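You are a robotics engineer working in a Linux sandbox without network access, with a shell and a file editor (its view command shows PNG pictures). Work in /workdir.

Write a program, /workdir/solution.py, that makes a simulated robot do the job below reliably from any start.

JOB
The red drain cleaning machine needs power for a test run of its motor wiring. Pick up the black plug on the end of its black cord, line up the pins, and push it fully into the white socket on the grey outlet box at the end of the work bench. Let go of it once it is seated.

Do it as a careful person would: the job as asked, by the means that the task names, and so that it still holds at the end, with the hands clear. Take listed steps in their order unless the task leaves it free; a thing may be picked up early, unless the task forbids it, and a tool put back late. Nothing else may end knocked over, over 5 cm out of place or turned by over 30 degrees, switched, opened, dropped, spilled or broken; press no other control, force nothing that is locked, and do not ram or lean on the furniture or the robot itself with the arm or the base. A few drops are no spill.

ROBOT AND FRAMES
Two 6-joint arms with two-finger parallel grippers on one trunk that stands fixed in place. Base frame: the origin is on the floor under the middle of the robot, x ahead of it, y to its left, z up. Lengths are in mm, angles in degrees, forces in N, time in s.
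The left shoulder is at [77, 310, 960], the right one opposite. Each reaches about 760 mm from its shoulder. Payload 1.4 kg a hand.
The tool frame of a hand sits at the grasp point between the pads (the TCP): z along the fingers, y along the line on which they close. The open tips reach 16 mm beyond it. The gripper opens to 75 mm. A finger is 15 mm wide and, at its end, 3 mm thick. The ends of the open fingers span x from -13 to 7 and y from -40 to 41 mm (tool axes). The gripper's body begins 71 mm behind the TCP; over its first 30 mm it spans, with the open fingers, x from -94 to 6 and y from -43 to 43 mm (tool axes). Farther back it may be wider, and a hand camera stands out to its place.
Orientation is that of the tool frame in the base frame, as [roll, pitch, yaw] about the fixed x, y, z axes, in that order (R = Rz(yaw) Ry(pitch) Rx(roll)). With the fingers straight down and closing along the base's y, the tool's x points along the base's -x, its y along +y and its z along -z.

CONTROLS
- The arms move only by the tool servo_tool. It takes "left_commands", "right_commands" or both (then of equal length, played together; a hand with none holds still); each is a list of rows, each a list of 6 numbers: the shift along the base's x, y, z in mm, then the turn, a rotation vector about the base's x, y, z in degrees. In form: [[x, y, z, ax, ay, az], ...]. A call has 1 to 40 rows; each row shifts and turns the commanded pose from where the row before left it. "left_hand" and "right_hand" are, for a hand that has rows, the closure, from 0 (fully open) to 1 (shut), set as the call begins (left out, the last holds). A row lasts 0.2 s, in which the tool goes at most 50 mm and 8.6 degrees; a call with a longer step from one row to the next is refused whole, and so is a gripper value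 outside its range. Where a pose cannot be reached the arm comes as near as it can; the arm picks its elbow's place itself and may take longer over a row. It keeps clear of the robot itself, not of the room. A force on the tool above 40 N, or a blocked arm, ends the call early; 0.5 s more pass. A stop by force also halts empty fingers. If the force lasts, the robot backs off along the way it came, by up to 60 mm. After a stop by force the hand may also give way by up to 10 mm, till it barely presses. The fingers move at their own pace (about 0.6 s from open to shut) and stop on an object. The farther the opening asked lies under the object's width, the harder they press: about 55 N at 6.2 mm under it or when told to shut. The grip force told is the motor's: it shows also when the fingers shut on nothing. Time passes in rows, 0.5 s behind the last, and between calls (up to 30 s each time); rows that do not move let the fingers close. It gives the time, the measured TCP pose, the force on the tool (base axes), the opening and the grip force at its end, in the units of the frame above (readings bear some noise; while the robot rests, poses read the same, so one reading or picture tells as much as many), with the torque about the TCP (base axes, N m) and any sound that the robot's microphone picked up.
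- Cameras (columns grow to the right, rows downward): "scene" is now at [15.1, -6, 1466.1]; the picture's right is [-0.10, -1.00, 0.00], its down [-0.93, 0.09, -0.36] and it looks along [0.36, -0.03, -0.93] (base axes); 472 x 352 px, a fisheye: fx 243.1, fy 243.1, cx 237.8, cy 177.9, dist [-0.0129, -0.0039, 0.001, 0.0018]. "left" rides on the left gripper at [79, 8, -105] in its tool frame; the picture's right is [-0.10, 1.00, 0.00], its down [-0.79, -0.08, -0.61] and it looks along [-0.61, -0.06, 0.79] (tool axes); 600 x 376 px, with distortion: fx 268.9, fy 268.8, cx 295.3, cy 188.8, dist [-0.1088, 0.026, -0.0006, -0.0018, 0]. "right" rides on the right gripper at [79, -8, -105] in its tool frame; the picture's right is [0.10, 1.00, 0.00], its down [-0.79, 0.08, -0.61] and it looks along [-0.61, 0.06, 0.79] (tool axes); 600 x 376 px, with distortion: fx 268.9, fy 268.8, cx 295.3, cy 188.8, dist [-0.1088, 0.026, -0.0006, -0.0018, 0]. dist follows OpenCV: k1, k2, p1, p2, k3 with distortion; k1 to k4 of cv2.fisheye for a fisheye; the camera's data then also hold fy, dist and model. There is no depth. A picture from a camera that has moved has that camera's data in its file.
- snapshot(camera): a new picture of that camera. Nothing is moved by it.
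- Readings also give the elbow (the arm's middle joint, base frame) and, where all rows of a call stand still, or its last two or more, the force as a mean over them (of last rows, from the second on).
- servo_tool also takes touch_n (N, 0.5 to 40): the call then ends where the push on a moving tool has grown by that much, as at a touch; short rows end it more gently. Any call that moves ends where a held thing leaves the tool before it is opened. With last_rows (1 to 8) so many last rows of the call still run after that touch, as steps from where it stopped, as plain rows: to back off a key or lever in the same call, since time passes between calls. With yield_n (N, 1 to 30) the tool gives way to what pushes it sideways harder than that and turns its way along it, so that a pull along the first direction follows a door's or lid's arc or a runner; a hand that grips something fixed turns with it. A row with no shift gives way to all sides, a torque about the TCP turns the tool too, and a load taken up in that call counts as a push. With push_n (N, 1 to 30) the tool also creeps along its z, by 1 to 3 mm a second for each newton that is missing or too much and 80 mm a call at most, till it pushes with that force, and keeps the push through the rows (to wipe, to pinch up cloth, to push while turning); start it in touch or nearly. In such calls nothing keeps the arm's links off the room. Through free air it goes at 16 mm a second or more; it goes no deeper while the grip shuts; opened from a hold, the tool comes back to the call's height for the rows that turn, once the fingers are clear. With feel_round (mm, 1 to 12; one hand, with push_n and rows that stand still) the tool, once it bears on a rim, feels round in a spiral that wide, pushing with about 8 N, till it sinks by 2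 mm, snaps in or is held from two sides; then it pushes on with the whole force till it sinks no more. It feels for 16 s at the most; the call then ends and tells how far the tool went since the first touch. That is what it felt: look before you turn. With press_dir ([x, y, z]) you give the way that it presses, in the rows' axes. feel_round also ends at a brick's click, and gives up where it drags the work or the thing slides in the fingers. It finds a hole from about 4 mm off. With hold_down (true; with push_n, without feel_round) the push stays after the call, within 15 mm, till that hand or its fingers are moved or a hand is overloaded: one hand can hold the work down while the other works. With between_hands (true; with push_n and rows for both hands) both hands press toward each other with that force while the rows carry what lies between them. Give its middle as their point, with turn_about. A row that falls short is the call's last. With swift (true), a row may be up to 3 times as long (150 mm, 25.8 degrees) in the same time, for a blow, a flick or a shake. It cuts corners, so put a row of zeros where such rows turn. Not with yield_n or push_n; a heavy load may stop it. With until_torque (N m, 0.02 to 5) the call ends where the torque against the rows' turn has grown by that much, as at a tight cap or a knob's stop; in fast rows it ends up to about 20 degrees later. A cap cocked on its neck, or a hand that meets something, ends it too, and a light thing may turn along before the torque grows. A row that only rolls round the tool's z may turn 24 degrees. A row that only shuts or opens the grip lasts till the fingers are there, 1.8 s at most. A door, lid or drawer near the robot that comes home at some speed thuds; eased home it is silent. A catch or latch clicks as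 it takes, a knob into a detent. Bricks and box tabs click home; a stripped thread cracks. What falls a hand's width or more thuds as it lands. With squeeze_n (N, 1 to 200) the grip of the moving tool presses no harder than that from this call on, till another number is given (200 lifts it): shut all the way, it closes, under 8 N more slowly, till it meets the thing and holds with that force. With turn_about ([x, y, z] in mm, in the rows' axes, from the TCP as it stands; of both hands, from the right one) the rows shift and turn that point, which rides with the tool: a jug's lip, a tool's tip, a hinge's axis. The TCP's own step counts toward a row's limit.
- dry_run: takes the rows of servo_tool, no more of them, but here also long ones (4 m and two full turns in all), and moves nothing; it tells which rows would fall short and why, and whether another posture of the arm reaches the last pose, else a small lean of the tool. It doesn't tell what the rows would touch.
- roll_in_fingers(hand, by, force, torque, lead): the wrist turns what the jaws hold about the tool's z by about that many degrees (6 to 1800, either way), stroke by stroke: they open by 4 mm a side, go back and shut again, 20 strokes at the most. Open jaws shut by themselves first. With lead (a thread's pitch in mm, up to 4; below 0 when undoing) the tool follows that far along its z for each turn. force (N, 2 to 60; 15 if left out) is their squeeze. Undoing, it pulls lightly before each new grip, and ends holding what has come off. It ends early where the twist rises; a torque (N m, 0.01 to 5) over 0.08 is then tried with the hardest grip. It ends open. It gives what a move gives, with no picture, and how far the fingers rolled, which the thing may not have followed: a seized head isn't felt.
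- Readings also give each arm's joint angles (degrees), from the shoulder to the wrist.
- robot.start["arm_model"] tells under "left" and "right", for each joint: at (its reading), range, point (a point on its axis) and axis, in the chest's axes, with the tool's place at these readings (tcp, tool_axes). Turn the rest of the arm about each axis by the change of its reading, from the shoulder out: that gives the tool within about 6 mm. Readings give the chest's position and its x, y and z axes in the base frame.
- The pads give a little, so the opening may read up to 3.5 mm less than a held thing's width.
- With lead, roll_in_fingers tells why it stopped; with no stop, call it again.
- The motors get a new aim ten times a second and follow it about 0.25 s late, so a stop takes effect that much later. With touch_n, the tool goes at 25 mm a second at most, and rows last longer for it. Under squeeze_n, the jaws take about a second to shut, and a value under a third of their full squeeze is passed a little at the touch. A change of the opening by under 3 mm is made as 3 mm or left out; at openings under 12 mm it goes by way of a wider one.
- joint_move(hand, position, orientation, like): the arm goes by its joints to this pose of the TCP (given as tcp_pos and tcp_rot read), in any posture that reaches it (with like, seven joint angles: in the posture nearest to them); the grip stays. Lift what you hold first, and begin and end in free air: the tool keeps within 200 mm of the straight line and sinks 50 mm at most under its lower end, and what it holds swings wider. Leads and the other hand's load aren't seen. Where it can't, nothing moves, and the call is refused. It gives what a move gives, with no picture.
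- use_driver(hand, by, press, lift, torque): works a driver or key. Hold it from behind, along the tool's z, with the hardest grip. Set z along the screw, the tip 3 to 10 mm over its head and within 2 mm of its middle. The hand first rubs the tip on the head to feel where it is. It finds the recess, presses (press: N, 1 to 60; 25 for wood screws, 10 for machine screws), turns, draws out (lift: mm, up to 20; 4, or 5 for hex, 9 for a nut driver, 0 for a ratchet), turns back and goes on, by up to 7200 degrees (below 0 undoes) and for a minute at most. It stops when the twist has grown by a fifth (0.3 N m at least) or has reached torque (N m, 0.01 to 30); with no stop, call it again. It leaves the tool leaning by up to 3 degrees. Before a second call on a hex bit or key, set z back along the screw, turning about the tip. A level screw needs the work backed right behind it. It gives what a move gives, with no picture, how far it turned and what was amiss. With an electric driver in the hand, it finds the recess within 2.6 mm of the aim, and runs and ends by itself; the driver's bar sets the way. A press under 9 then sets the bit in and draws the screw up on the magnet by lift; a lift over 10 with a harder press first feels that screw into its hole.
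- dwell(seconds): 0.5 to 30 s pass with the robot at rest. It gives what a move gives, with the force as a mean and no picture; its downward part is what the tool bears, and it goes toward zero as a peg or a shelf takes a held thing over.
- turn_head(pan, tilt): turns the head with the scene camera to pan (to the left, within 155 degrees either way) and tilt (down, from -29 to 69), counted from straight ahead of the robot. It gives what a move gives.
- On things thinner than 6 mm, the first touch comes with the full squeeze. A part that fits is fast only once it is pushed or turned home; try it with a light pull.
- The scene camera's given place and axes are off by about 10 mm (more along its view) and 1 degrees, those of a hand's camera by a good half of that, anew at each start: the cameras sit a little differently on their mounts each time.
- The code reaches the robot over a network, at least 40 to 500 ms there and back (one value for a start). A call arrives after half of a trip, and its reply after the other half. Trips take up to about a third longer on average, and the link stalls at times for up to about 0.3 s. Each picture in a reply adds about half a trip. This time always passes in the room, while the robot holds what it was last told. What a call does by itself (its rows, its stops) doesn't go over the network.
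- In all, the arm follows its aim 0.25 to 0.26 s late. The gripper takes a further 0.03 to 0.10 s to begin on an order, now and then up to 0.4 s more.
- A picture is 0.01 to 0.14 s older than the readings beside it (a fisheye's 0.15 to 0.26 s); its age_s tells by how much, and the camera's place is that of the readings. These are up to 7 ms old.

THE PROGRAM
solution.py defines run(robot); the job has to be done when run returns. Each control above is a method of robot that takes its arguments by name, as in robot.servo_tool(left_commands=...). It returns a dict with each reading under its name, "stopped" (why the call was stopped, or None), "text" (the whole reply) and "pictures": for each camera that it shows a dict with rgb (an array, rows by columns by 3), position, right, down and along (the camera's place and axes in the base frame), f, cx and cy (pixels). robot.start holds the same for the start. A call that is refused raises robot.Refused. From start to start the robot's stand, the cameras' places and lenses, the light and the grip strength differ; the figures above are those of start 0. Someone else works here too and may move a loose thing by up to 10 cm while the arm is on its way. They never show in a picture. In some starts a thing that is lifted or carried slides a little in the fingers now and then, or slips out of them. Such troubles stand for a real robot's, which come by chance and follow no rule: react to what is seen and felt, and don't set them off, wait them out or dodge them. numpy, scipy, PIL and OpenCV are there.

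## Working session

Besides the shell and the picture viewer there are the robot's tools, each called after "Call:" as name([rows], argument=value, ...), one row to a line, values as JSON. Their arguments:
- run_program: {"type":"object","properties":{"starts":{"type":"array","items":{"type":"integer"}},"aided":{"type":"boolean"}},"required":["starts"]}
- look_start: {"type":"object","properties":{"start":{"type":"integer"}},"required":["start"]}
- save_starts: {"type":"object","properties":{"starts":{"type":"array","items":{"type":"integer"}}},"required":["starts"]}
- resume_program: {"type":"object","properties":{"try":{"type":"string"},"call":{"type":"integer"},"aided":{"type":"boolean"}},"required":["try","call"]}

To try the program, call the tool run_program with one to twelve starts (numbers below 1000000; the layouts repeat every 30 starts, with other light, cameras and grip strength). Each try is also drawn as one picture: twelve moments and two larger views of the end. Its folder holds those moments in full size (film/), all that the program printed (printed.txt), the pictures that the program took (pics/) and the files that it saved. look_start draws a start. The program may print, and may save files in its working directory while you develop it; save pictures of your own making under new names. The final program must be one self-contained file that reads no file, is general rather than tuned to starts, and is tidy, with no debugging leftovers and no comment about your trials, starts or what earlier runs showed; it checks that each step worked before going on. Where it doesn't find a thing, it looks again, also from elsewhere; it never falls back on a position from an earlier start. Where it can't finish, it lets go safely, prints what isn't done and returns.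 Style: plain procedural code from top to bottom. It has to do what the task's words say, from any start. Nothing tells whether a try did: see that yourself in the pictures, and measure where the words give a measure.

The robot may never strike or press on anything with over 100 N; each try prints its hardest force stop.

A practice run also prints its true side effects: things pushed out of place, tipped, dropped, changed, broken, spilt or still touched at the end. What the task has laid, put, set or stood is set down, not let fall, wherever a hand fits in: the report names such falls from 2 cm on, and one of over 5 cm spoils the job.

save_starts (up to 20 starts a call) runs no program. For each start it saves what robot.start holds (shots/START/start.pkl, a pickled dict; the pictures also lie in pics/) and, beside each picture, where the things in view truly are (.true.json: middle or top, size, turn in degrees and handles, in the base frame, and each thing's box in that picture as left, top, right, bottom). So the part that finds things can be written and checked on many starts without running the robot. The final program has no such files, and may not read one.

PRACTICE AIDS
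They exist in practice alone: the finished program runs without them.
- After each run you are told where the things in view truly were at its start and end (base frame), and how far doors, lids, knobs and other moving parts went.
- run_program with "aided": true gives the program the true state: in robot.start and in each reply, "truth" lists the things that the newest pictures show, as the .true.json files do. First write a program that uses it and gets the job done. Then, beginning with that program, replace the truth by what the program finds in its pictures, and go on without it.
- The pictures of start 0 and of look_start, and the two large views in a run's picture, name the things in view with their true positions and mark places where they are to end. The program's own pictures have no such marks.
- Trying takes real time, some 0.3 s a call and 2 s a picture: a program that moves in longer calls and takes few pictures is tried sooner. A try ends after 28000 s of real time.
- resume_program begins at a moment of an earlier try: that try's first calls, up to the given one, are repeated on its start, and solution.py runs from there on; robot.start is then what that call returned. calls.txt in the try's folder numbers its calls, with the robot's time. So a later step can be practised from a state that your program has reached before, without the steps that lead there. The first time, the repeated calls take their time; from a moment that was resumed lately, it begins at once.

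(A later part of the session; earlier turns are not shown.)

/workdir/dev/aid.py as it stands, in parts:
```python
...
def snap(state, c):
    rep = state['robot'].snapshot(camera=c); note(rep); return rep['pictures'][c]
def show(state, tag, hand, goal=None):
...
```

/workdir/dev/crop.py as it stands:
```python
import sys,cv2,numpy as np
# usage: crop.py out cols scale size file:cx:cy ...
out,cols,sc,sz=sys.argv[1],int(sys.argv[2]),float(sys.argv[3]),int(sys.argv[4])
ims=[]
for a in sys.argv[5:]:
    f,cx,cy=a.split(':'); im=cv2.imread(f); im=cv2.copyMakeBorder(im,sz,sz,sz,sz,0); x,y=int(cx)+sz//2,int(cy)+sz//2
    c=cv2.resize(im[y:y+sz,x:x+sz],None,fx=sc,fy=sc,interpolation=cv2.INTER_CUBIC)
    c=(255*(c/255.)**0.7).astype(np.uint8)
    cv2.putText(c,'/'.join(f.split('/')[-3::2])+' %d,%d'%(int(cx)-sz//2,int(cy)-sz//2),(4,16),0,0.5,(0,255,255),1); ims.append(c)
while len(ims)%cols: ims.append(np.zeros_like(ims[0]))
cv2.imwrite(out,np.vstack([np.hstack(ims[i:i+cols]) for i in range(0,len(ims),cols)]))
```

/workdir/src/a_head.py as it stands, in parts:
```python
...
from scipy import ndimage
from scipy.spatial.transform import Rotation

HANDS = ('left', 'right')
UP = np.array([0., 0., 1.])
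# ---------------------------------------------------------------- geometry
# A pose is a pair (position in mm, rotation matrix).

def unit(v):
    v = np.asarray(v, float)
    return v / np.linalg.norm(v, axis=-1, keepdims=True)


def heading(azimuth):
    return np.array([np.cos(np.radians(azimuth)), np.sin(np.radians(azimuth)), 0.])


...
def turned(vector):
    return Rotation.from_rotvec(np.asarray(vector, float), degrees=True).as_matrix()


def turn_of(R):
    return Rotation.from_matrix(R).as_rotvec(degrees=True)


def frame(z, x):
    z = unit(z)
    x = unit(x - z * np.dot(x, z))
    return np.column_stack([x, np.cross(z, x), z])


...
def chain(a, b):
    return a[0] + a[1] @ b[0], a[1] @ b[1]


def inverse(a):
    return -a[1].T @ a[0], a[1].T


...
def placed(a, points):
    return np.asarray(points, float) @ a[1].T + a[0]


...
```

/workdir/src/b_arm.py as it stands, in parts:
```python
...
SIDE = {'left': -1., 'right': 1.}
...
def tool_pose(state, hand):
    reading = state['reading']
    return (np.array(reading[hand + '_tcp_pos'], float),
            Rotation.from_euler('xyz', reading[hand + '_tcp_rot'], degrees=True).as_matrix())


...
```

View /workdir/pics/a.png

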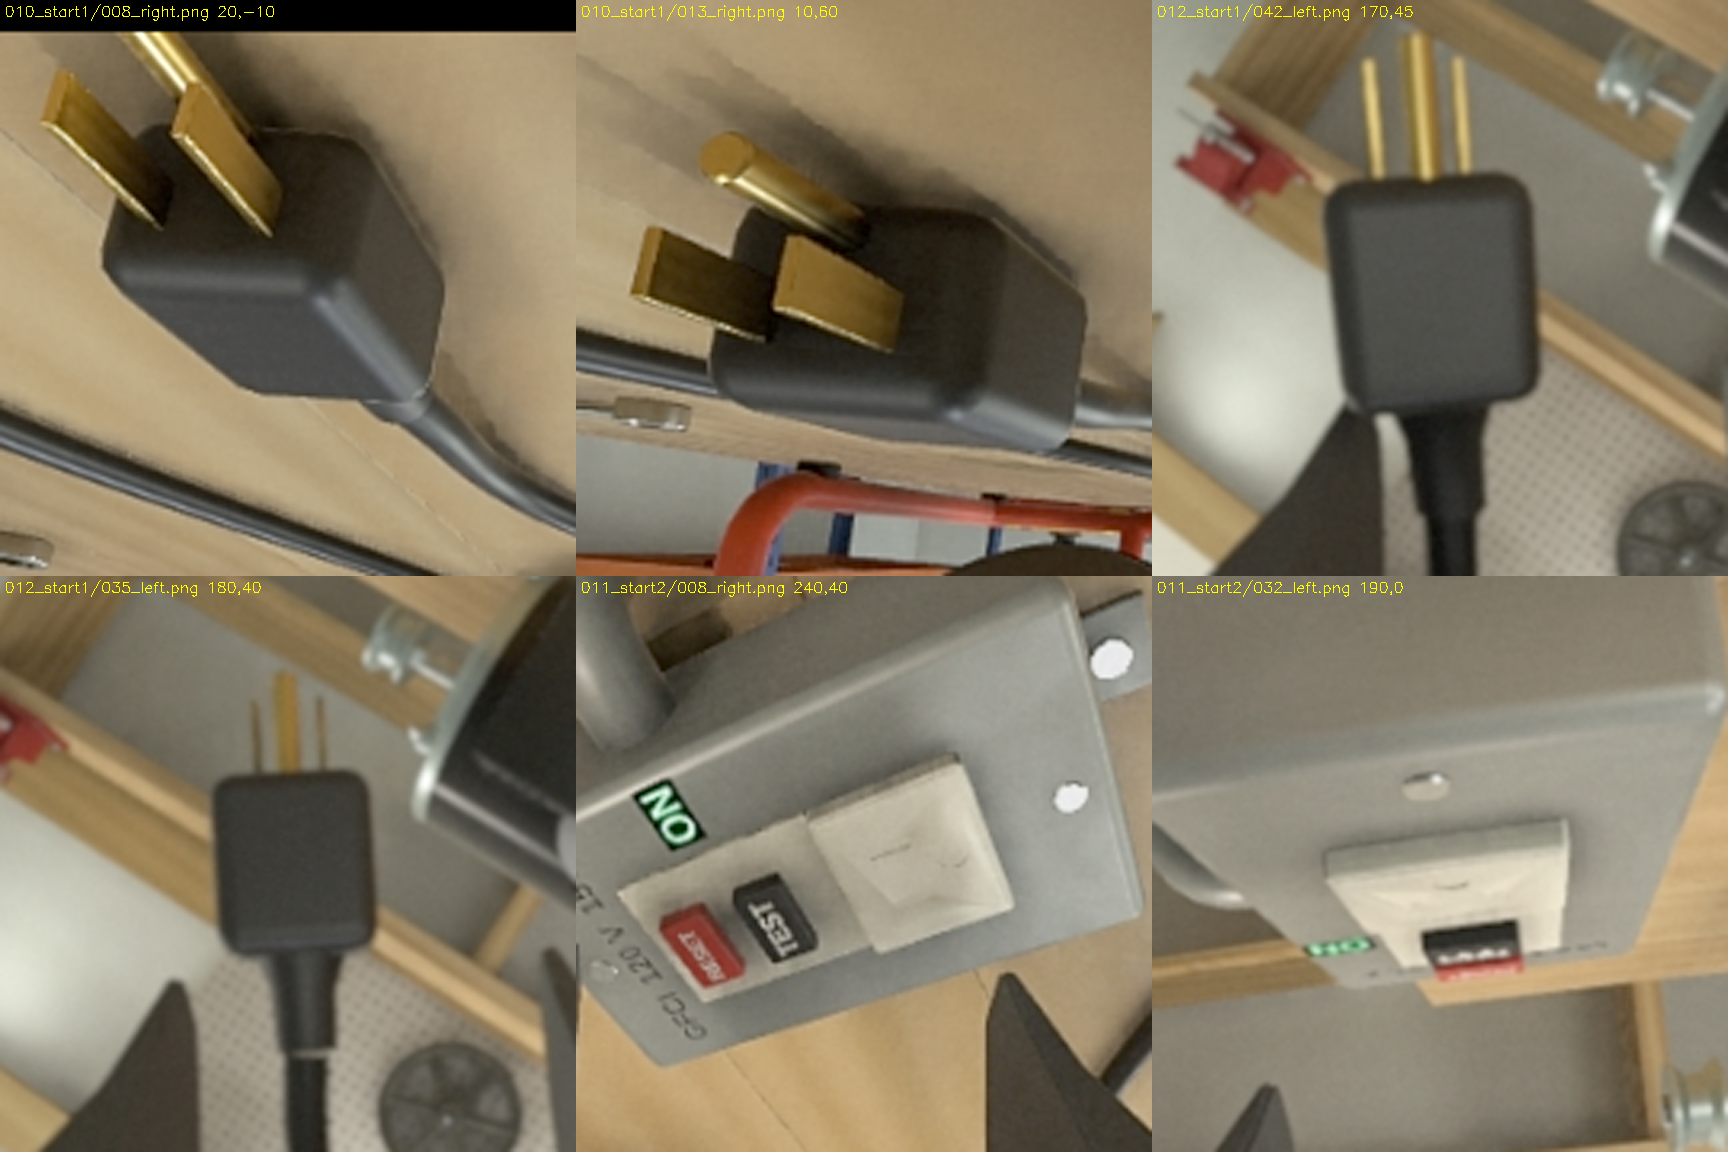

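```bash
cd /workdir; sed -i 's/^from scipy.spatial.transform/from scipy.spatial import ConvexHull\nfrom scipy.spatial.transform/' src/a_head.py
cat > src/c_cam.py <<'EOF'
# ---------------------------------------------------------------- pictures

DARK, LIGHT, BRASS, GREY, RED = range(5)    # the ways in which a part stands out from what is round it


def view_of(picture):
    """A picture with its camera's pose, and with one map for each way of standing out."""
    rgb = picture['rgb'].astype(np.float32)
    light = rgb.mean(axis=2) / max(np.percentile(rgb, 80), 40.) * 0.75
    soft = cv2.GaussianBlur(rgb, (0, 0), 0.6)
    r, g, b = np.moveaxis(soft / (soft.sum(axis=2, keepdims=True) + 90), 2, 0)
    axes = np.column_stack([picture['right'], picture['down'], picture['along']])
    return {'camera': (np.array(picture['position'], float), Rotation.from_matrix(axes).as_matrix()),
            'focus': np.array([picture['f'], picture['fy']]), 'centre': np.array([picture['cx'], picture['cy']]),
            'dist': np.array(picture['dist'], float), 'fisheye': picture['model'] == 'fisheye', 'rgb': rgb,
            'maps': np.array([-light, light, 2.5 * ((r + g) / 2 - b), 2.5 * (b - r), 2 * (r - g)], np.float32)}


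def take_view(state, camera):
    return view_of(state['robot'].snapshot(camera=camera)['pictures'][camera])


def pixels_of(view, points):
    """Where points, given in the base frame, show in the picture."""
    x, y, z = np.moveaxis((points - view['camera'][0]) @ view['camera'][1], -1, 0)
    k = view['dist']
    if view['fisheye']:
        side = np.hypot(x, y) + 1e-9
        t = np.arctan2(side, z)
        scale = t * np.polyval([*k[::-1], 1], t * t) / side
        u, v = x * scale, y * scale
    else:
        x, y = x / np.maximum(z, 1), y / np.maximum(z, 1)
        r2 = np.minimum(x * x + y * y, 3)
        scale = np.polyval([k[4], k[1], k[0], 1], r2)
        u = x * scale + 2 * k[2] * x * y + k[3] * (r2 + 2 * x * x)
        v = y * scale + 2 * k[3] * x * y + k[2] * (r2 + 2 * y * y)
    return np.stack([u, v], -1) * view['focus'] + view['centre']


def ray_of(view, pixel):
    matrix = np.diag([*view['focus'], 1.])
    matrix[:2, 2] = view['centre']
    undistort = cv2.fisheye.undistortPoints if view['fisheye'] else cv2.undistortPoints
    x, y = undistort(np.array(pixel, float).reshape(1, 1, 2), matrix, view['dist']).ravel()
    return view['camera'][1] @ unit([x, y, 1])


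def inside(view, pixels, border=0):
    height, width = view['rgb'].shape[:2]
    return ((pixels >= border) & (pixels <= [width - 1 - border, height - 1 - border])).all(axis=-1)


def sampled(image, pixels):
    return ndimage.map_coordinates(image, [pixels[..., 1], pixels[..., 0]], order=1, mode='nearest')


# ---------------------------------------------------------------- fitting a shape's outline to pictures
# A shape is a list of convex parts. A part without a way of standing out only hides others.

def part(points, way=None, weight=1.):
    hull = ConvexHull(points)
    return {'points': hull.points[hull.vertices], 'planes': np.unique(hull.equations.round(6), axis=0),
            'way': way, 'weight': weight}


def block(xs, ys, zs, radius=0.):
    """Corner points of a block between the given limits, rounded by a radius."""
    limits = np.array([xs, ys, zs], float) + [radius, -radius]
    corners = np.array([[x, y, z] for x in limits[0] for y in limits[1] for z in limits[2]])
    if radius == 0:
        return corners
    octant = unit([[i, j, 3 - i - j] for i in range(4) for j in range(4 - i)])
    return np.vstack([c + radius * octant * np.sign(c - corners.mean(axis=0)) for c in corners])


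def rod(x, y, *rings):
    """Points of a round part along z, given by rings of (z, radius)."""
    return np.array([[x, y, z] + radius * heading(a) for z, radius in rings for a in range(0, 360, 20)])


def entry_along(planes, eye, rays):
    """How far along each ray (1: its end) it enters a convex part; infinite where it misses."""
    rate, depth = rays @ planes[:, :3].T, -(planes[:, :3] @ eye + planes[:, 3])
    t = depth / np.where(np.abs(rate) < 1e-9, 1e-9, rate)
    enter, leave = np.where(rate < -1e-9, t, 0).max(axis=1), np.where(rate > -1e-9, t, np.inf).min(axis=1)
    return np.where(enter < leave, enter, np.inf)


def outline(view, shape, pose, spacing=2.):
    """Points on the visible outline of a shape: (points, pixels, outward normals, ways, weights)."""
    eye = placed(inverse(pose), view['camera'][0])
    found = []
    for own in shape:
        if own['way'] is None:
            continue
        seen = placed(chain(inverse(view['camera']), pose), own['points'])
        flat = (seen[:, :2] / np.maximum(seen[:, 2:], 1) * view['focus']).astype(np.float32)
        ring = cv2.convexHull(flat, returnPoints=False).ravel()
        ring = np.append(ring, ring[0])
        along = np.append(0, np.cumsum(np.linalg.norm(np.diff(flat[ring], axis=0), axis=1)))
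        at = np.linspace(0, along[-1], int(np.clip(along[-1] / spacing, 6, 400)), endpoint=False) + 0.3
        points, before, after = (np.column_stack([np.interp(at + d, along, c) for c in own['points'][ring].T])
                                 for d in (0, -0.2, 0.2))
        pixels = pixels_of(view, placed(pose, points))
        tangents = pixels_of(view, placed(pose, after)) - pixels_of(view, placed(pose, before))
        normals = unit(tangents[:, ::-1] * [1, -1] + 1e-12)
        keep = inside(view, pixels, 3)
        for other in shape:
            if other is not own:
                limit = np.inf if other['way'] == own['way'] else 0.998
                keep &= entry_along(other['planes'], eye, points - eye) >= limit
        for other, where in view.get('screens', []):
            start = placed(inverse(where), view['camera'][0])
            keep &= np.isinf(entry_along(other['planes'], start, placed(chain(inverse(where), pose), points) - start))
        count = keep.sum()
        found.append((points[keep], pixels[keep], normals[keep], np.full(count, own['way']), np.full(count, own['weight'])))
    return [np.concatenate(column) for column in zip(*found)]


def edges_near(view, pixels, normals, ways, reach):
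    """For each outline point: how far along its normal the picture's edge lies, and how clear it is (0 to 1)."""
    steps = np.arange(-reach - 1, reach + 1.01, 0.5)
    spots = pixels[:, None] + steps[:, None] * normals[:, None]
    sideways = normals[:, None, ::-1] * [0.8, -0.8]
    profiles = np.zeros(spots.shape[:2])
    for way in np.unique(ways):
        rows = ways == way
        profiles[rows] = sum(sampled(view['maps'][way], spots[rows] + k * sideways[rows]) for k in (-1, 0, 1)) / 3
    fall = -2 * ndimage.gaussian_filter1d(profiles, 1.4, axis=1, order=1, mode='nearest')
    peak = (fall[:, 1:-1] >= fall[:, :-2]) & (fall[:, 1:-1] > fall[:, 2:])
    worth = np.sqrt(np.maximum(fall[:, 1:-1], 0)) * np.exp(-0.5 * (steps[1:-1] / reach) ** 2) * peak
    best, rows = worth.argmax(axis=1) + 1, np.arange(len(pixels))
    a, b, c = fall[rows, best - 1], fall[rows, best], fall[rows, best + 1]
    offsets = steps[best] + np.clip(0.25 * (a - c) / np.minimum(a - 2 * b + c, -1e-9), -0.25, 0.25)
    return offsets, np.clip((b - 0.006) / 0.025, 0, 1) * (worth.max(axis=1) > 0)


def nudged(pose, change):
    """A pose shifted (mm) and turned (degrees) along its own axes."""
    return chain(pose, (change[:3], turned(change[3:])))


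def fit(views, shape, guess, spread, reaches=(8, 6, 4, 3, 2, 2, 2), start=None):
    """The pose at which a shape's outline lies best on the edges of the views, and the share of it that does.

    `spread` tells how far off the guess may be, along and about its own axes.
    """
    pose, share = start or guess, 0.
    trust = np.diag(1 / np.array(spread, float) ** 2)
    for reach in reaches:
        slopes, offsets, weights, wholes = [], [], [], []
        for view in views:
            points, pixels, normals, ways, weight = outline(view, shape, pose)
            offset, clear = edges_near(view, pixels, normals, ways, reach)
            moved = [pixels_of(view, placed(nudged(pose, d), points)) - pixels for d in 0.01 * np.eye(6)]
            slopes.append(100 * np.einsum('kij,ij->ik', moved, normals))
            offsets.append(offset)
            weights.append(clear * weight)
            wholes.append(weight)
        slope, offset, weight, whole = map(np.concatenate, (slopes, offsets, weights, wholes))
        if len(offset) < 12:
            return pose, 0.
        off = chain(inverse(guess), pose)
        gone, change = np.append(off[0], turn_of(off[1])), np.zeros(6)
        for scale in (1., 0.6, 0.4, 0.3):
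            robust = weight / (1 + ((offset - slope @ change) / (scale * reach)) ** 2) ** 2 / (0.25 * reach) ** 2 / 4
            change = np.linalg.solve(slope.T * robust @ slope + trust, slope.T * robust @ offset - trust @ gone)
        share = weight @ (np.abs(offset - slope @ change) < 1) / whole.sum()
        pose = nudged(pose, change)
    return pose, share


EOF
cat > dev/vis.py <<'EOF'
import json, glob, sys, os, pickle
def load(path):
    d = json.load(open(path.replace('.png', '.json')))
    d['rgb'] = cv2.imread(path)[:, :, ::-1].copy()
    v = view_of(d); v['name'] = path; v['raw'] = d
    return v
def draw(view, items, size=150, scale=4, at=None, label=''):
    outs = [outline(view, s, p) for s, p in items]
    px = np.vstack([o[1] for o in outs]) if outs else np.zeros((0, 2))
    c = np.array(at if at is not None else ((px.min(0)+px.max(0))/2 if len(px) else view['centre']), float)
    if size is None: size = int(max(60, (px.max(0)-px.min(0)).max()*1.25)); scale = 450/size
    o = np.round(c-size/2)
    M = np.array([[scale, 0, -o[0]*scale], [0, scale, -o[1]*scale]])
    im = cv2.warpAffine(np.ascontiguousarray((255*(view['rgb'][:, :, ::-1]/255)**0.75).astype(np.uint8)), M, (int(round(size*scale)),)*2, flags=cv2.INTER_CUBIC)
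    cols = [(0, 255, 0), (255, 0, 0), (255, 0, 255), (0, 0, 255), (255, 255, 0)]
    for ot in outs:
        for p, w in zip(ot[1], ot[3]): cv2.circle(im, tuple(int(x) for x in np.round((p-o)*scale*16)), 16, cols[w], -1, cv2.LINE_AA, 4)
    cv2.putText(im, '/'.join(view['name'].split('/')[-3::2])[:-4]+' '+label, (4, 16), 0, 0.45, (0, 255, 255), 1)
    return im
def sheet(ims, out='pics/a.png', cols=4):
    ims = list(ims); h = max(i.shape[0] for i in ims); w = max(i.shape[1] for i in ims)
    ims = [cv2.copyMakeBorder(i, 0, h-i.shape[0], 0, w-i.shape[1], 0) for i in ims]
    while len(ims) % cols: ims.append(np.zeros_like(ims[0]))
    cv2.imwrite(out, np.vstack([np.hstack(ims[i:i+cols]) for i in range(0, len(ims), cols)]))
def pnp(view, X, uv, guess):
    from scipy.optimize import least_squares
    r = least_squares(lambda d: np.append((pixels_of(view, placed(nudged(guess, d), X))-uv).ravel(), d*0.02), np.zeros(6))
    return nudged(guess, r.x)
def fit_shape(views, poses, make, params, names, sig, spread, iters=8, reach=(4, 3, 2, 2, 2, 2, 2, 2, 2, 2, 2, 2), guesses=None):
    """joint refinement of shape parameters and per-view poses"""
    params = dict(params); p0 = np.array([params[n] for n in names]); K = len(names)
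    for it in range(iters):
        shape = make(params); H = np.diag(1/np.array(sig, float)**2); g = -H@(np.array([params[n] for n in names])-p0); res = []
        alts = [make({**params, n: params[n]+0.1}) for n in names]
        for i, v in enumerate(views):
            gs = guesses[i] if guesses else poses[i]
            poses[i], share = fit([v], shape, gs, spread, reaches=(reach[it],)*2, start=poses[i])
            pts, px, nr, ways, wt = outline(v, shape, poses[i]); off, clear = edges_near(v, px, nr, ways, reach[it])
            Jp = np.array([100*((pixels_of(v, placed(nudged(poses[i], d), pts))-px)*nr).sum(1) for d in 0.01*np.eye(6)]).T
            # support function change of the owning part
            sup = lambda sh: np.array([(pixels_of(v, placed(poses[i], q['points']))@nr.T).max(0) for q in sh])
            own = np.array([np.abs((pts@q['planes'][:, :3].T+q['planes'][:, 3]).max(1))+1e3*(ways != q['way']) for q in shape]).argmin(0)
            s0 = sup(shape); Js = np.array([10*(sup(a)-s0)[own, np.arange(len(own))] for a in alts]).T
            w = clear*wt/(1+(off/(0.4*reach[it]))**2)**2
            A = Jp.T*w@Jp+np.diag(1/np.array(spread, float)**2); B = Jp.T*w@Js
            of = chain(inverse(gs), poses[i]); gone = np.append(of[0], turn_of(of[1]))
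            H += Js.T*w@Js-B.T@np.linalg.solve(A, B); g += Js.T*w@off-B.T@np.linalg.solve(A, Jp.T*w@off-gone/np.array(spread, float)**2); res.append(share)
        d = np.linalg.solve(H, g)
        for n, x in zip(names, d): params[n] += x
    print('shares', np.round(res, 2)); sd = np.sqrt(np.diag(np.linalg.inv(H)))
    print({n: round(float(params[n]), 2) for n in params}); print(dict(zip(names, sd.round(2).tolist())))
    return params, poses
EOF
cat > dev/base.py <<'EOF'
import glob as _g
for _f in sorted(_g.glob('/workdir/src/*.py')): exec(compile(open(_f).read(), _f, 'exec'))
exec(open('/workdir/dev/vis.py').read())
np.set_printoptions(suppress=True, linewidth=170, precision=2)
EOF
cat > dev/m1.py <<'EOF'
exec(open('dev/base.py').read())
def make(p):
    return [part(block([-15,15],[-p['g'],p['g']],[-p['L'],0],p['r']),DARK),
            part(rod(0,0,(-p['L']+1,p['c1']),(-p['L']-p['cl'],p['c2'])),DARK),
            part(rod(0,0,(-p['L']-p['cl']+1,4),(-p['L']-p['cl']-15,4)),DARK,0.01),
            part(rod(0,p['gy'],(-1,p['gr']),(p['gl'],p['gr'])),BRASS),
            part(block([p['bx']-p['bt'],p['bx']+p['bt']],[p['by']-p['bw'],p['by']+p['bw']],[-1,p['bl']]),BRASS),
            part(block([-p['bx']-p['bt'],-p['bx']+p['bt']],[p['by']-p['bw2'],p['by']+p['bw2']],[-1,p['bl']]),BRASS)]
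P=dict(g=12,L=33,r=4,c1=6.3,c2=4.8,cl=18,gy=7,gr=2.4,gl=19,bx=6.35,bt=.75,by=-4,bw=3.2,bw2=3.9,bl=16)
bench=lambda x,y:(np.array([x,y,772.])+5*heading(225),frame(heading(225),heading(135)))
views=[];poses=[]
v=load('runs/010_start1/pics/013_right.png'); o=np.array([10,60.]); 
uv=np.array([[147,160],[68,262],[208,272],[320,322],[405,410],[490,440]])/3.2+o
X=np.array([[0,7,19],[-6.35,-4,16],[6.35,-4,16],[6.35,-4,0],[13.5,-10.5,-1.5],[13.5,-10.5,-32]])
views.append(v);poses.append(pnp(v,X,uv,bench(535,118)))
v=load('runs/010_start1/pics/008_right.png'); o=np.array([20,-10.])
uv=np.array([[55,98],[187,110],[275,210],[325,285],[420,390],[110,265]])/3.2+o
X=np.array([[-6.35,-4,16],[6.35,-4,16],[6.35,-4,0],[13.5,-10.5,-1.5],[13.5,-10.5,-32],[-13.5,-10.5,-1.5]])
views.append(v);poses.append(pnp(v,X,uv,bench(535,118)))
def facing(v,px,d):
    r=ray_of(v,px); return v['camera'][0]+d*r, frame(-v['camera'][1][:,1],-v['camera'][1][:,0])
for f,px,d in (('042',(256,102),142),('035',(270,103),180),('028',(278,84),200),('046',(286,97),135)):
    v=load('runs/012_start1/pics/%s_left.png'%f); g=facing(v,px,d); p,s=fit([v],make(P),g,[20]*6); views.append(v);poses.append(p)
P,poses=fit_shape(views,poses,make,P,list(P),[2]*len(P),[30]*6,iters=10)
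sheet([draw(v,[(make(P),p)],None) for v,p in zip(views,poses)],cols=3)
for p in poses: print(p[0],p[1][:,2],p[1][:,1])
EOF
python3 dev/m1.py
```

```text
shares [0.75 0.93 0.89 0.94 0.88 0.81]
{'g': 11.96, 'L': 34.07, 'r': 4.7, 'c1': 7.0, 'c2': 5.65, 'cl': 18.87, 'gy': 7.6, 'gr': 2.12, 'gl': 18.65, 'bx': 6.44, 'bt': 0.96, 'by': -2.22, 'bw': 3.51, 'bw2': 3.1, 'bl': 15.41}
{'g': 0.07, 'L': 0.15, 'r': 0.16, 'c1': 0.25, 'c2': 0.26, 'cl': 0.31, 'gy': 0.12, 'gr': 0.03, 'gl': 0.19, 'bx': 0.04, 'bt': 0.04, 'by': 0.1, 'bw': 0.05, 'bw2': 0.07, 'bl': 0.21}
[516.11 111.29 782.22] [-0.69 -0.72 -0.01] [ 0.03 -0.01 -1.  ]
[520.26 106.85 782.54] [-0.7  -0.72 -0.02] [ 0.04 -0.01 -1.  ]
[531.57  46.4  989.24] [-0.59 -0.13 -0.8 ] [-0.3   0.95  0.07]
[548.64  45.77 991.74] [-0.45 -0.35 -0.82] [-0.6   0.8  -0.01]
[552.36  46.01 993.52] [-0.35 -0.43 -0.83] [-0.68  0.72 -0.08]
[530.43  53.09 979.04] [-0.64 -0.1  -0.76] [-0.3   0.95  0.13]
```

View /workdir/pics/a.png

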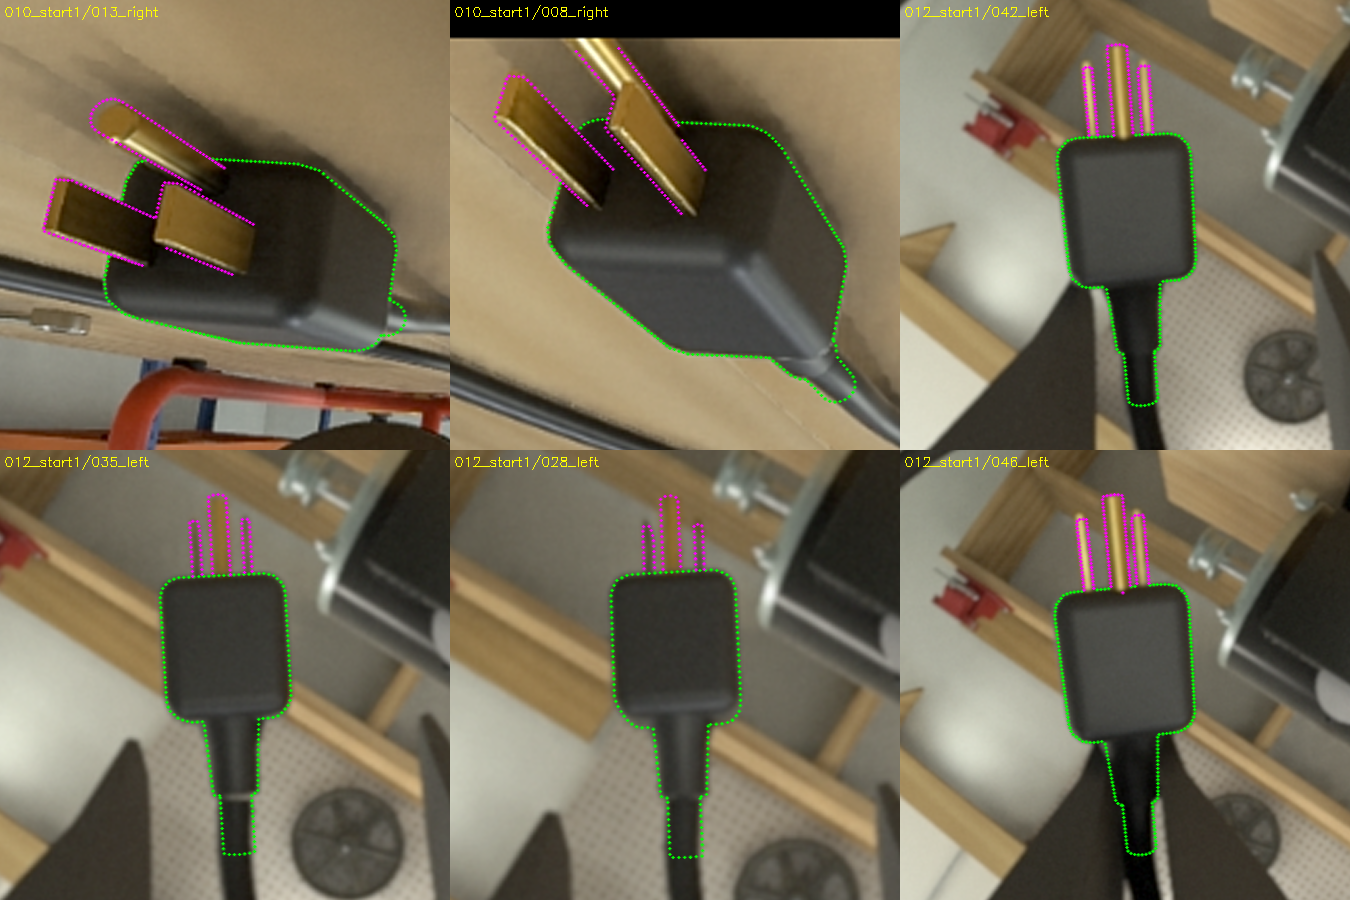

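```bash
cd /workdir; python3 dev/crop.py pics/a.png 2 3.4 250 runs/011_start2/pics/006_right.png:270:100 runs/011_start2/pics/008_right.png:310:110 runs/011_start2/pics/011_right.png:290:100 runs/011_start2/pics/028_left.png:260:70; cat runs/011_start2/printed.txt | head -12
```

```text
GO left [400. 330. 980.] margin 47 err [-3.  -1.7 -1. ] [-0.   0.6  0.4] None [-2.2, -1.0, -1.2] 75.0
GO right [ 454. -169.  926.] margin 46 err [-0.6 -0.4  4.3] [-0.2 -0.5 -0.3] None [-1.4, -0.1, -0.5] 75.0
GO right [ 544. -119.  846.] margin 1 err [ 0.5 -1.8  4.4] [ 0.2 -0.1 -0.4] None [-7.3, -3.0, 0.6] 75.0
GO right [ 534. -149.  846.] margin 14 err [-2.   1.1 -7. ] [-0.   1.1  0.5] None [7.0, 2.7, -0.3] 75.0
GO right [ 524. -139.  846.] margin 41 err [-2.3  0.2 -6.8] [-0.4  0.9 -0.3] None [4.9, 1.7, -2.2] 75.0
GO right [ 494. -169.  856.] margin 44 err [ 0.   1.3 -5.3] [-0.2  0.4 -0.1] None [4.4, 2.3, -1.3] 75.0
GO right [ 464. -199.  856.] margin 61 err [-0.4 -0.2 -4.5] [-0.7  0.2  0.5] None [4.7, 0.7, 0.1] 75.0
GO right [ 464. -199.  836.] margin 51 err [-0.3  0.1 -3.7] [-0.4  0.5  0.3] None [3.5, 0.9, -0.3] 75.0
GO right [ 424. -259.  896.] margin 58 err [-2.8  1.4 -6. ] [0.6 0.9 0.1] None [1.4, 1.1, -2.3] 75.0
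GO left [ 514. -129.  946.] margin 27 err [-0.4 -0.4  6.8] [-0.5 -0.5 -0.2] None [-5.4, 5.0, -0.6] 75.0
GO left [ 514. -129.  896.] margin 35 err [ 0.7 -1.3 10.4] [-0.4 -0.5 -0.1] None [-0.6, -0.3, 1.8] 75.0
GO left [ 514. -129.  866.] margin 38 err [ 0.1 -1.3  8. ] [-0.2 -0.3 -0.1] None [0.8, -0.8, 1.8] 75.0
```

View /workdir/pics/a.png

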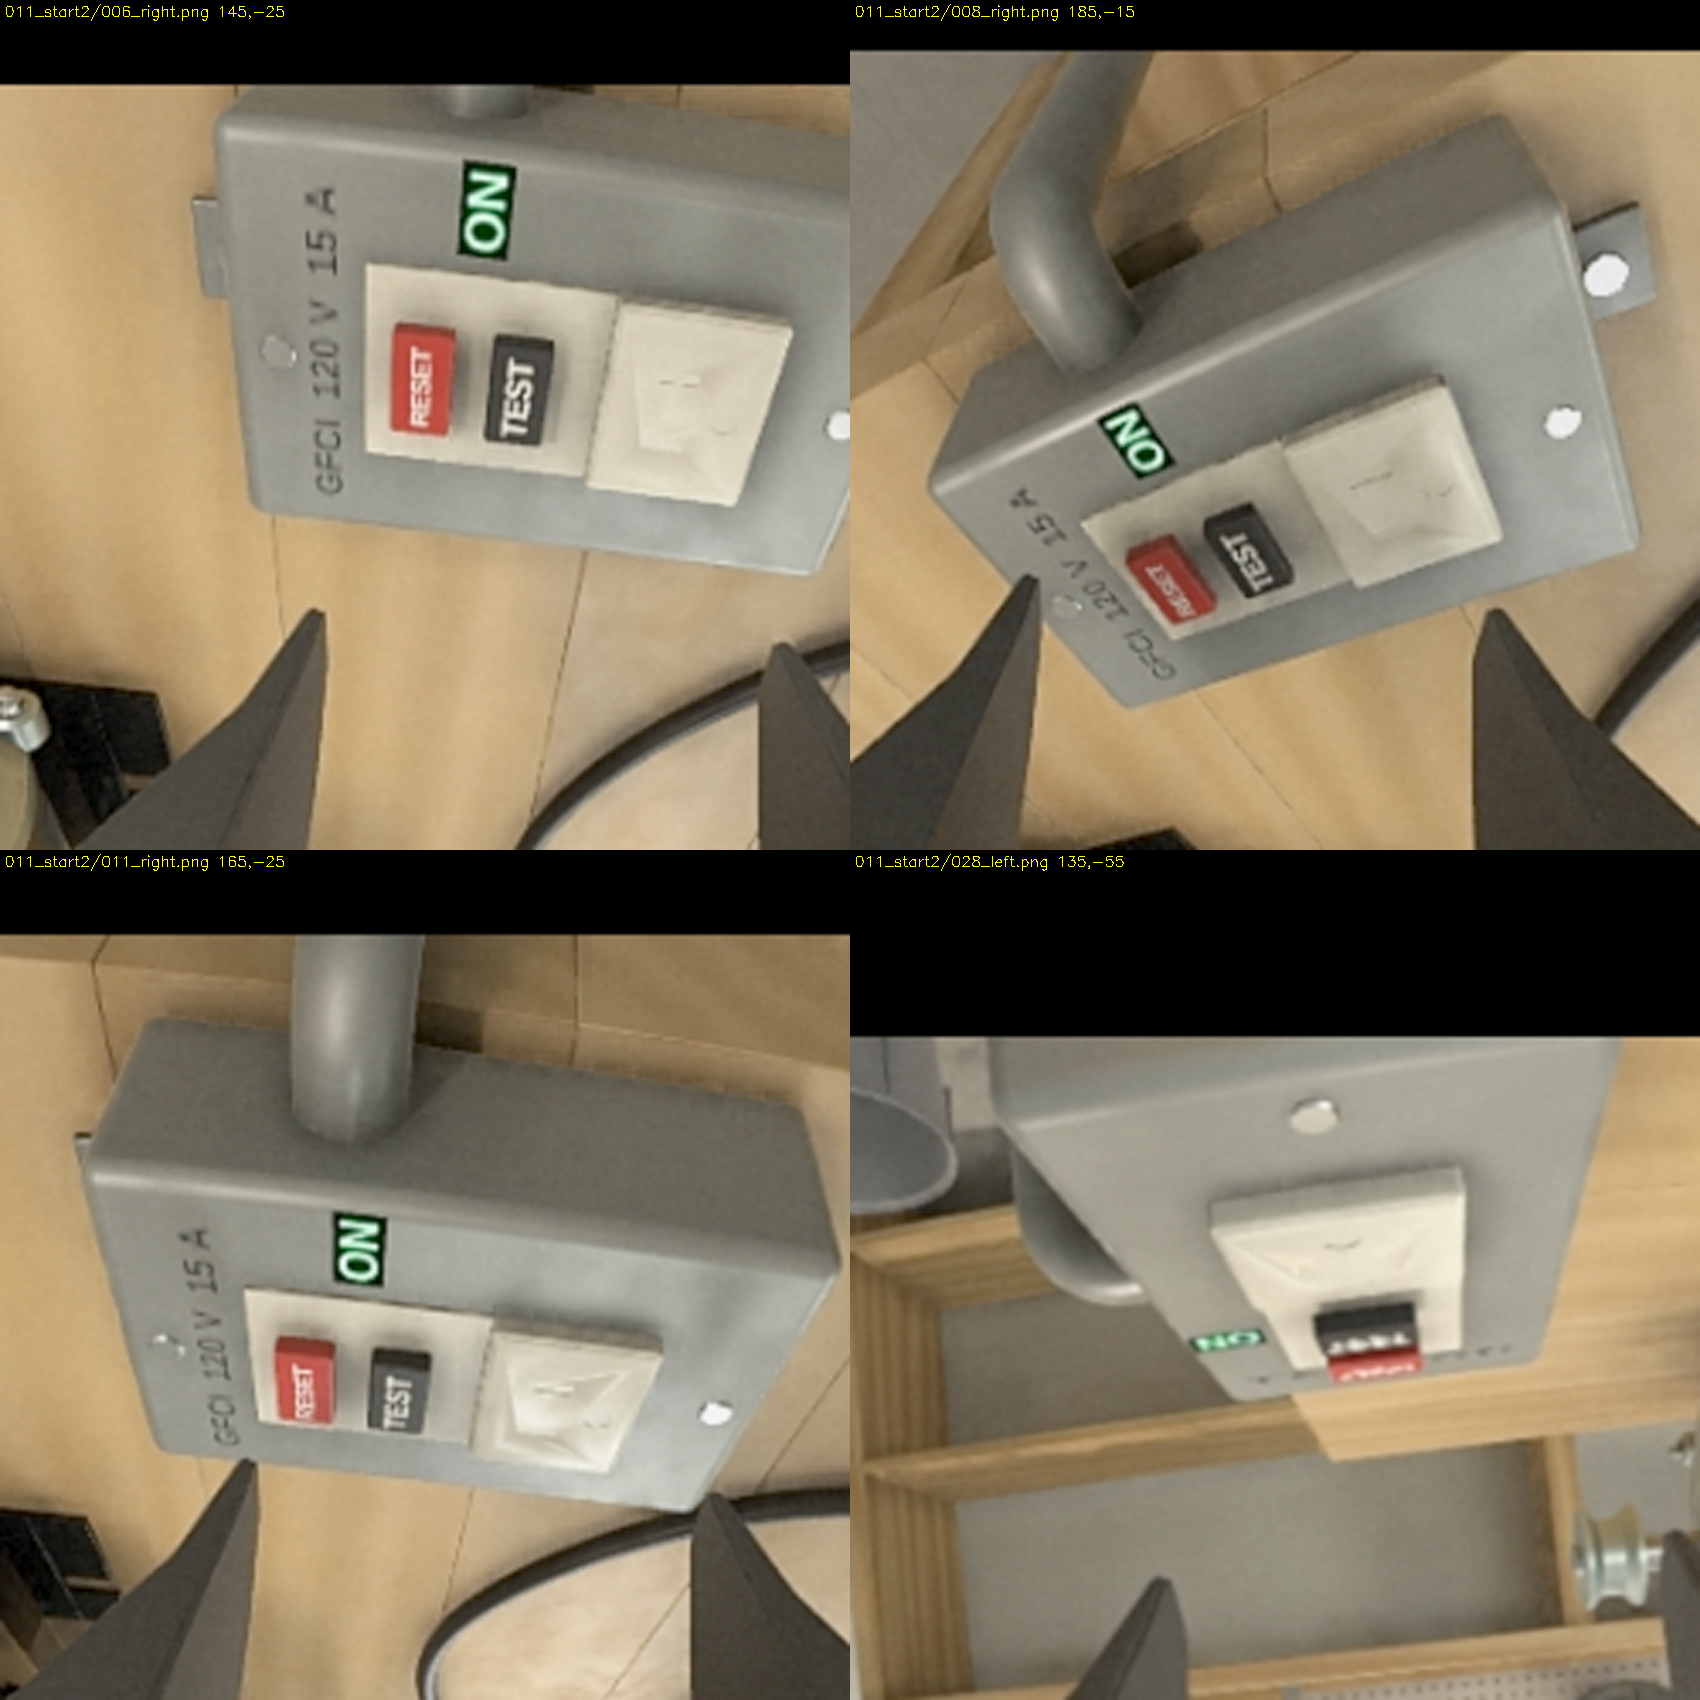

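```bash
cd /workdir; cat > dev/m2.py <<'EOF'
exec(open('dev/base.py').read())
def make(p):
    sym=lambda a:[-a,a]
    return [part(block(sym(p['px']),sym(p['py']),[0,p['top']+1]),LIGHT),
            part(block(sym(p['fx']),[p['fy'],-13],[p['fz'],p['top']+1]),LIGHT),
            part(block(sym(p['bx']),[p['ty']-p['by'],p['ty']+p['by']],[p['bz'],p['fz']+2],0.8),DARK),
            part(block(sym(p['bx']),[p['ry']-p['by'],p['ry']+p['by']],[p['bz'],p['fz']+2],0.8),RED),
            part(block([p['l0'],p['l1']],[p['ly']-p['lw'],p['ly']+p['lw']],[p['top']-0.2,p['top']+.1]),DARK),
            part(block(sym(p['X']),[p['Y0'],p['Y1']],[p['top'],p['bot']],p['r']),GREY,0.5),
            part(np.vstack([rod(0,0,(30,8),(70,8))[:,[2,0,1]]+[0,-28,27]]))]
P=dict(px=16.5,py=13.5,top=5,fx=16.5,fy=-54,fz=4.5,bx=9,by=5,ty=-28,ry=-44,bz=-2,l0=18,l1=33,ly=-34,lw=4,X=38,Y0=-76,Y1=38,bot=48,r=3)
G=(np.array([514,-129,808.]),frame(-UP,heading(225)))
X=np.array([[16.5,13.5,0],[-16.5,13.5,0],[-16.5,-13.5,0],[16.5,-54,5],[-16.5,-54,5],[0,-44,-2]])
views=[];poses=[]
for f,o,uv in (('006_right',(145,-25),[[793,325],[735,505],[585,485],[366,264],[366,452],[420,385]]),
  ('008_right',(185-250,-15),[[1447,385],[1502,540],[1358,588],[1080,520],[1172,640],[1165,590]]),
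  ('011_right',(165,-25-250),[[662,1352],[608,1472],[468,1460],[245,1290],[260,1425],[305,1385]]),
  ('028_left',(135-250,-55-250),[[1212,1225],[1465,1193],[1465,1275],[1295,1370],[1462,1350],[1375,1368]])):
    v=load('runs/011_start2/pics/%s.png'%f); views.append(v); poses.append(pnp(v,X,np.array(uv)/3.4+o,G))
P,poses=fit_shape(views,poses,make,P,[n for n in P if n not in('px',)],[3]*19,[30]*6,iters=12,reach=(10,8,6,5,4,3,3,2,2,2,2,2))
sheet([draw(v,[(make(P),p)],None) for v,p in zip(views,poses)],cols=2)
for p in poses: print(p[0]-G[0],turn_of(p[1]@G[1].T))
pickle.dump(P,open('dev/box.pkl','wb'))
EOF
python3 dev/m2.py
```

```text
shares [0.96 0.91 0.89 0.76]
{'px': 16.5, 'py': 13.52, 'top': 4.13, 'fx': 16.53, 'fy': -53.12, 'fz': 2.82, 'bx': 8.58, 'by': 4.89, 'ty': -27.6, 'ry': -43.12, 'bz': -2.62, 'l0': 17.93, 'l1': 32.96, 'ly': -35.43, 'lw': 3.91, 'X': 35.2, 'Y0': -76.61, 'Y1': 37.09, 'bot': 47.32, 'r': 4.08}
{'py': 0.19, 'top': 0.25, 'fx': 0.15, 'fy': 0.36, 'fz': 0.25, 'bx': 0.13, 'by': 0.08, 'ty': 0.25, 'ry': 0.32, 'bz': 0.23, 'l0': 3.0, 'l1': 0.26, 'ly': 0.28, 'lw': 0.07, 'X': 0.23, 'Y0': 0.49, 'Y1': 0.32, 'bot': 0.59, 'r': 0.43}
[-3.96  9.57 -6.74] [ 1.01  1.47 -1.16]
[ 4.06  6.2  -6.26] [ 1.13  1.21 -1.53]
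[-0.81  8.92 -5.69] [ 1.51  1.5  -1.11]
[-1.09 -1.42  6.82] [-3.16  0.15  0.1 ]
```

View /workdir/pics/a.png

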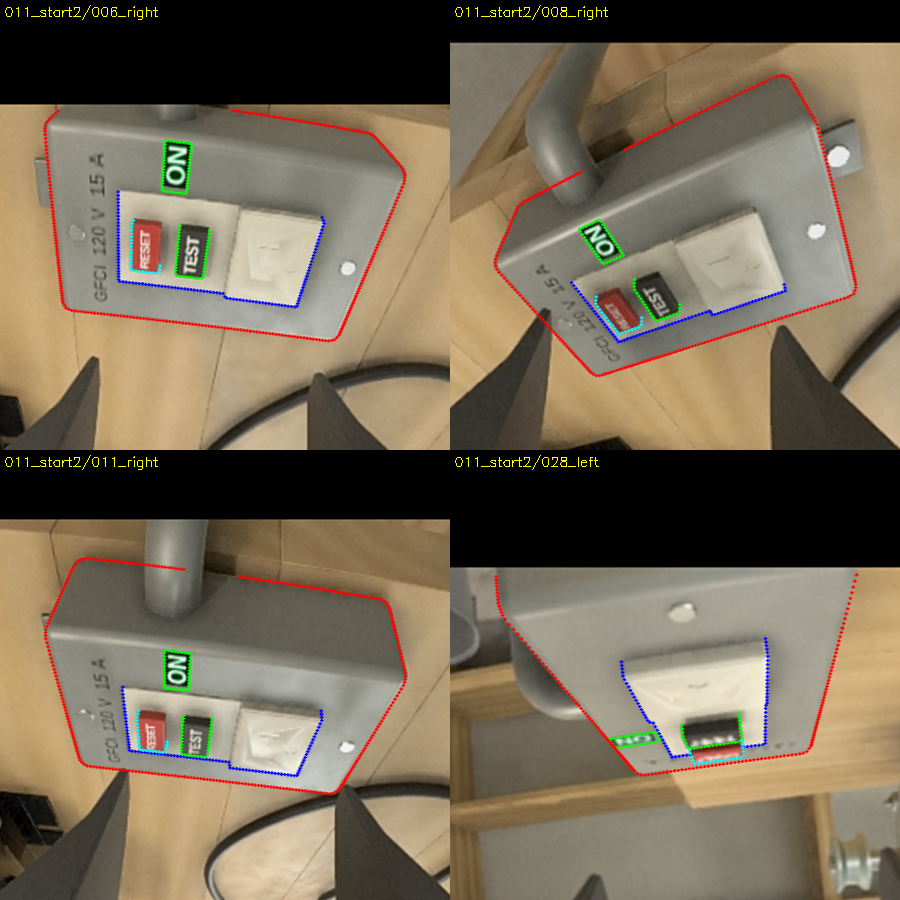

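```bash
cd /workdir; cat > dev/m3.py <<'EOF'
exec(open('dev/base.py').read())
def make(p,w=75):
    S=[]
    for s in (-1,1):
        y=w/2+p['y0']
        tip=[[p['xa'],y,p['zt']],[p['xb'],y,p['zt']],[p['xa'],y+p['ta'],p['zt']-p['ch']],[p['xb'],y+p['ta'],p['zt']-p['ch']]]
        mid=[[p['xc'],y,-12],[p['xd'],y,-12],[p['xc'],y+p['tc'],-12],[p['xd'],y+p['tc'],-12]]
        mid2=np.array(mid)+[[-1,-1,2],[1,-1,2],[-1,1,2],[1,1,2]]
        root=[[-78,y-1,-55],[10,y-1,-55],[-78,y+35,-55],[10,y+35,-55]]
        S+=[part(np.array(tip+mid)*[1,s,1],DARK),part(np.vstack([mid2,root])*[1,s,1],DARK,0.001)]
    return S
P=dict(y0=0,xa=-6,xb=6,zt=16,ta=3,ch=0.5,xc=-30,xd=7,tc=11)
MOUNT={h:(np.array([79,-8*SIDE[h],-105.]),Rotation.from_matrix(np.column_stack([[.1*SIDE[h],1,0],[-.79,.08*SIDE[h],-.61],[-.61,.06*SIDE[h],.79]])).as_matrix()) for h in HANDS}
views=[];poses=[];gs=[]
for s in range(0,30):
    st=pickle.load(open('shots/%d/start.pkl'%s,'rb'))
    for h in HANDS:
        v=view_of(st['pictures'][h]); v['name']='%d/x/%s.png'%(s,h); g=tool_pose({'reading':st},h)
        if s<2: m=chain(inverse(g),v['camera']); print(h,m[0],turn_of(m[1]@MOUNT[h][1].T))
        best=max((fit([v],make(P),g,[5,5,5,1,1,1],start=nudged(g,np.array([a*.79,b,a*.61,0,0,0]))) for a in (-5,0,5) for b in(-4,0,4)),key=lambda r:r[1])
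        if best[1]>0.5: views.append(v);poses.append(best[0]);gs.append(g)
print(len(views))
P,poses=fit_shape(views,poses,make,P,list(P),[1,2,2,2,2,1,5,2,4],[4,4,4,.7,.7,.7],iters=6,guesses=gs)
D=np.array([np.append(chain(inverse(g),p)[0],turn_of(chain(inverse(g),p)[1])) for g,p in zip(gs,poses)])
print(D.mean(0),D.std(0)); print(np.abs(D).max(0))
sheet([draw(v,[(make(P),p)],220,2.2,(295,190)) for v,p in list(zip(views,poses))[:12]],cols=4)
EOF
time python3 dev/m3.py
```

```text
left [  81.57    8.55 -105.47] [ 0.07 -0.07 -0.14]
right [  78.82   -8.3  -104.88] [-0.   -0.07  0.1 ]
left [  76.68    7.44 -105.3 ] [-0.03 -0.03 -0.19]
right [  79.37   -7.57 -104.96] [-0.16 -0.04  0.13]
59
shares [0.86 0.9  0.78 0.68 0.86 0.74 0.86 0.77 0.82 0.86 0.86 0.82 0.87 0.77 0.88 0.67 0.84 0.86 0.86 0.87 0.83 0.8  0.89 0.89 0.84 0.79 0.84 0.88 0.86 0.84 0.83 0.84 0.79
 0.82 0.85 0.84 0.92 0.89 0.87 0.88 0.87 0.85 0.77 0.81 0.75 0.91 0.84 0.91 0.83 0.78 0.83 0.83 0.8  0.83 0.85 0.83 0.84 0.87 0.85]
{'y0': -0.08, 'xa': 1.05, 'xb': 7.58, 'zt': 15.55, 'ta': 2.66, 'ch': 0.38, 'xc': -32.62, 'xd': 7.21, 'tc': 7.69}
{'y0': 0.17, 'xa': 0.24, 'xb': 0.14, 'zt': 0.44, 'ta': 0.09, 'ch': 0.29, 'xc': 0.6, 'xd': 0.19, 'tc': 0.17}
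[-0.31  0.59 -0.72  0.07 -0.15 -0.01] [4.94 3.79 4.97 0.24 0.13 0.23]
[10.02  9.2  13.75  0.8   0.4   0.49]
real	0m31.356s
user	0m30.544s
sys	0m0.644s
```

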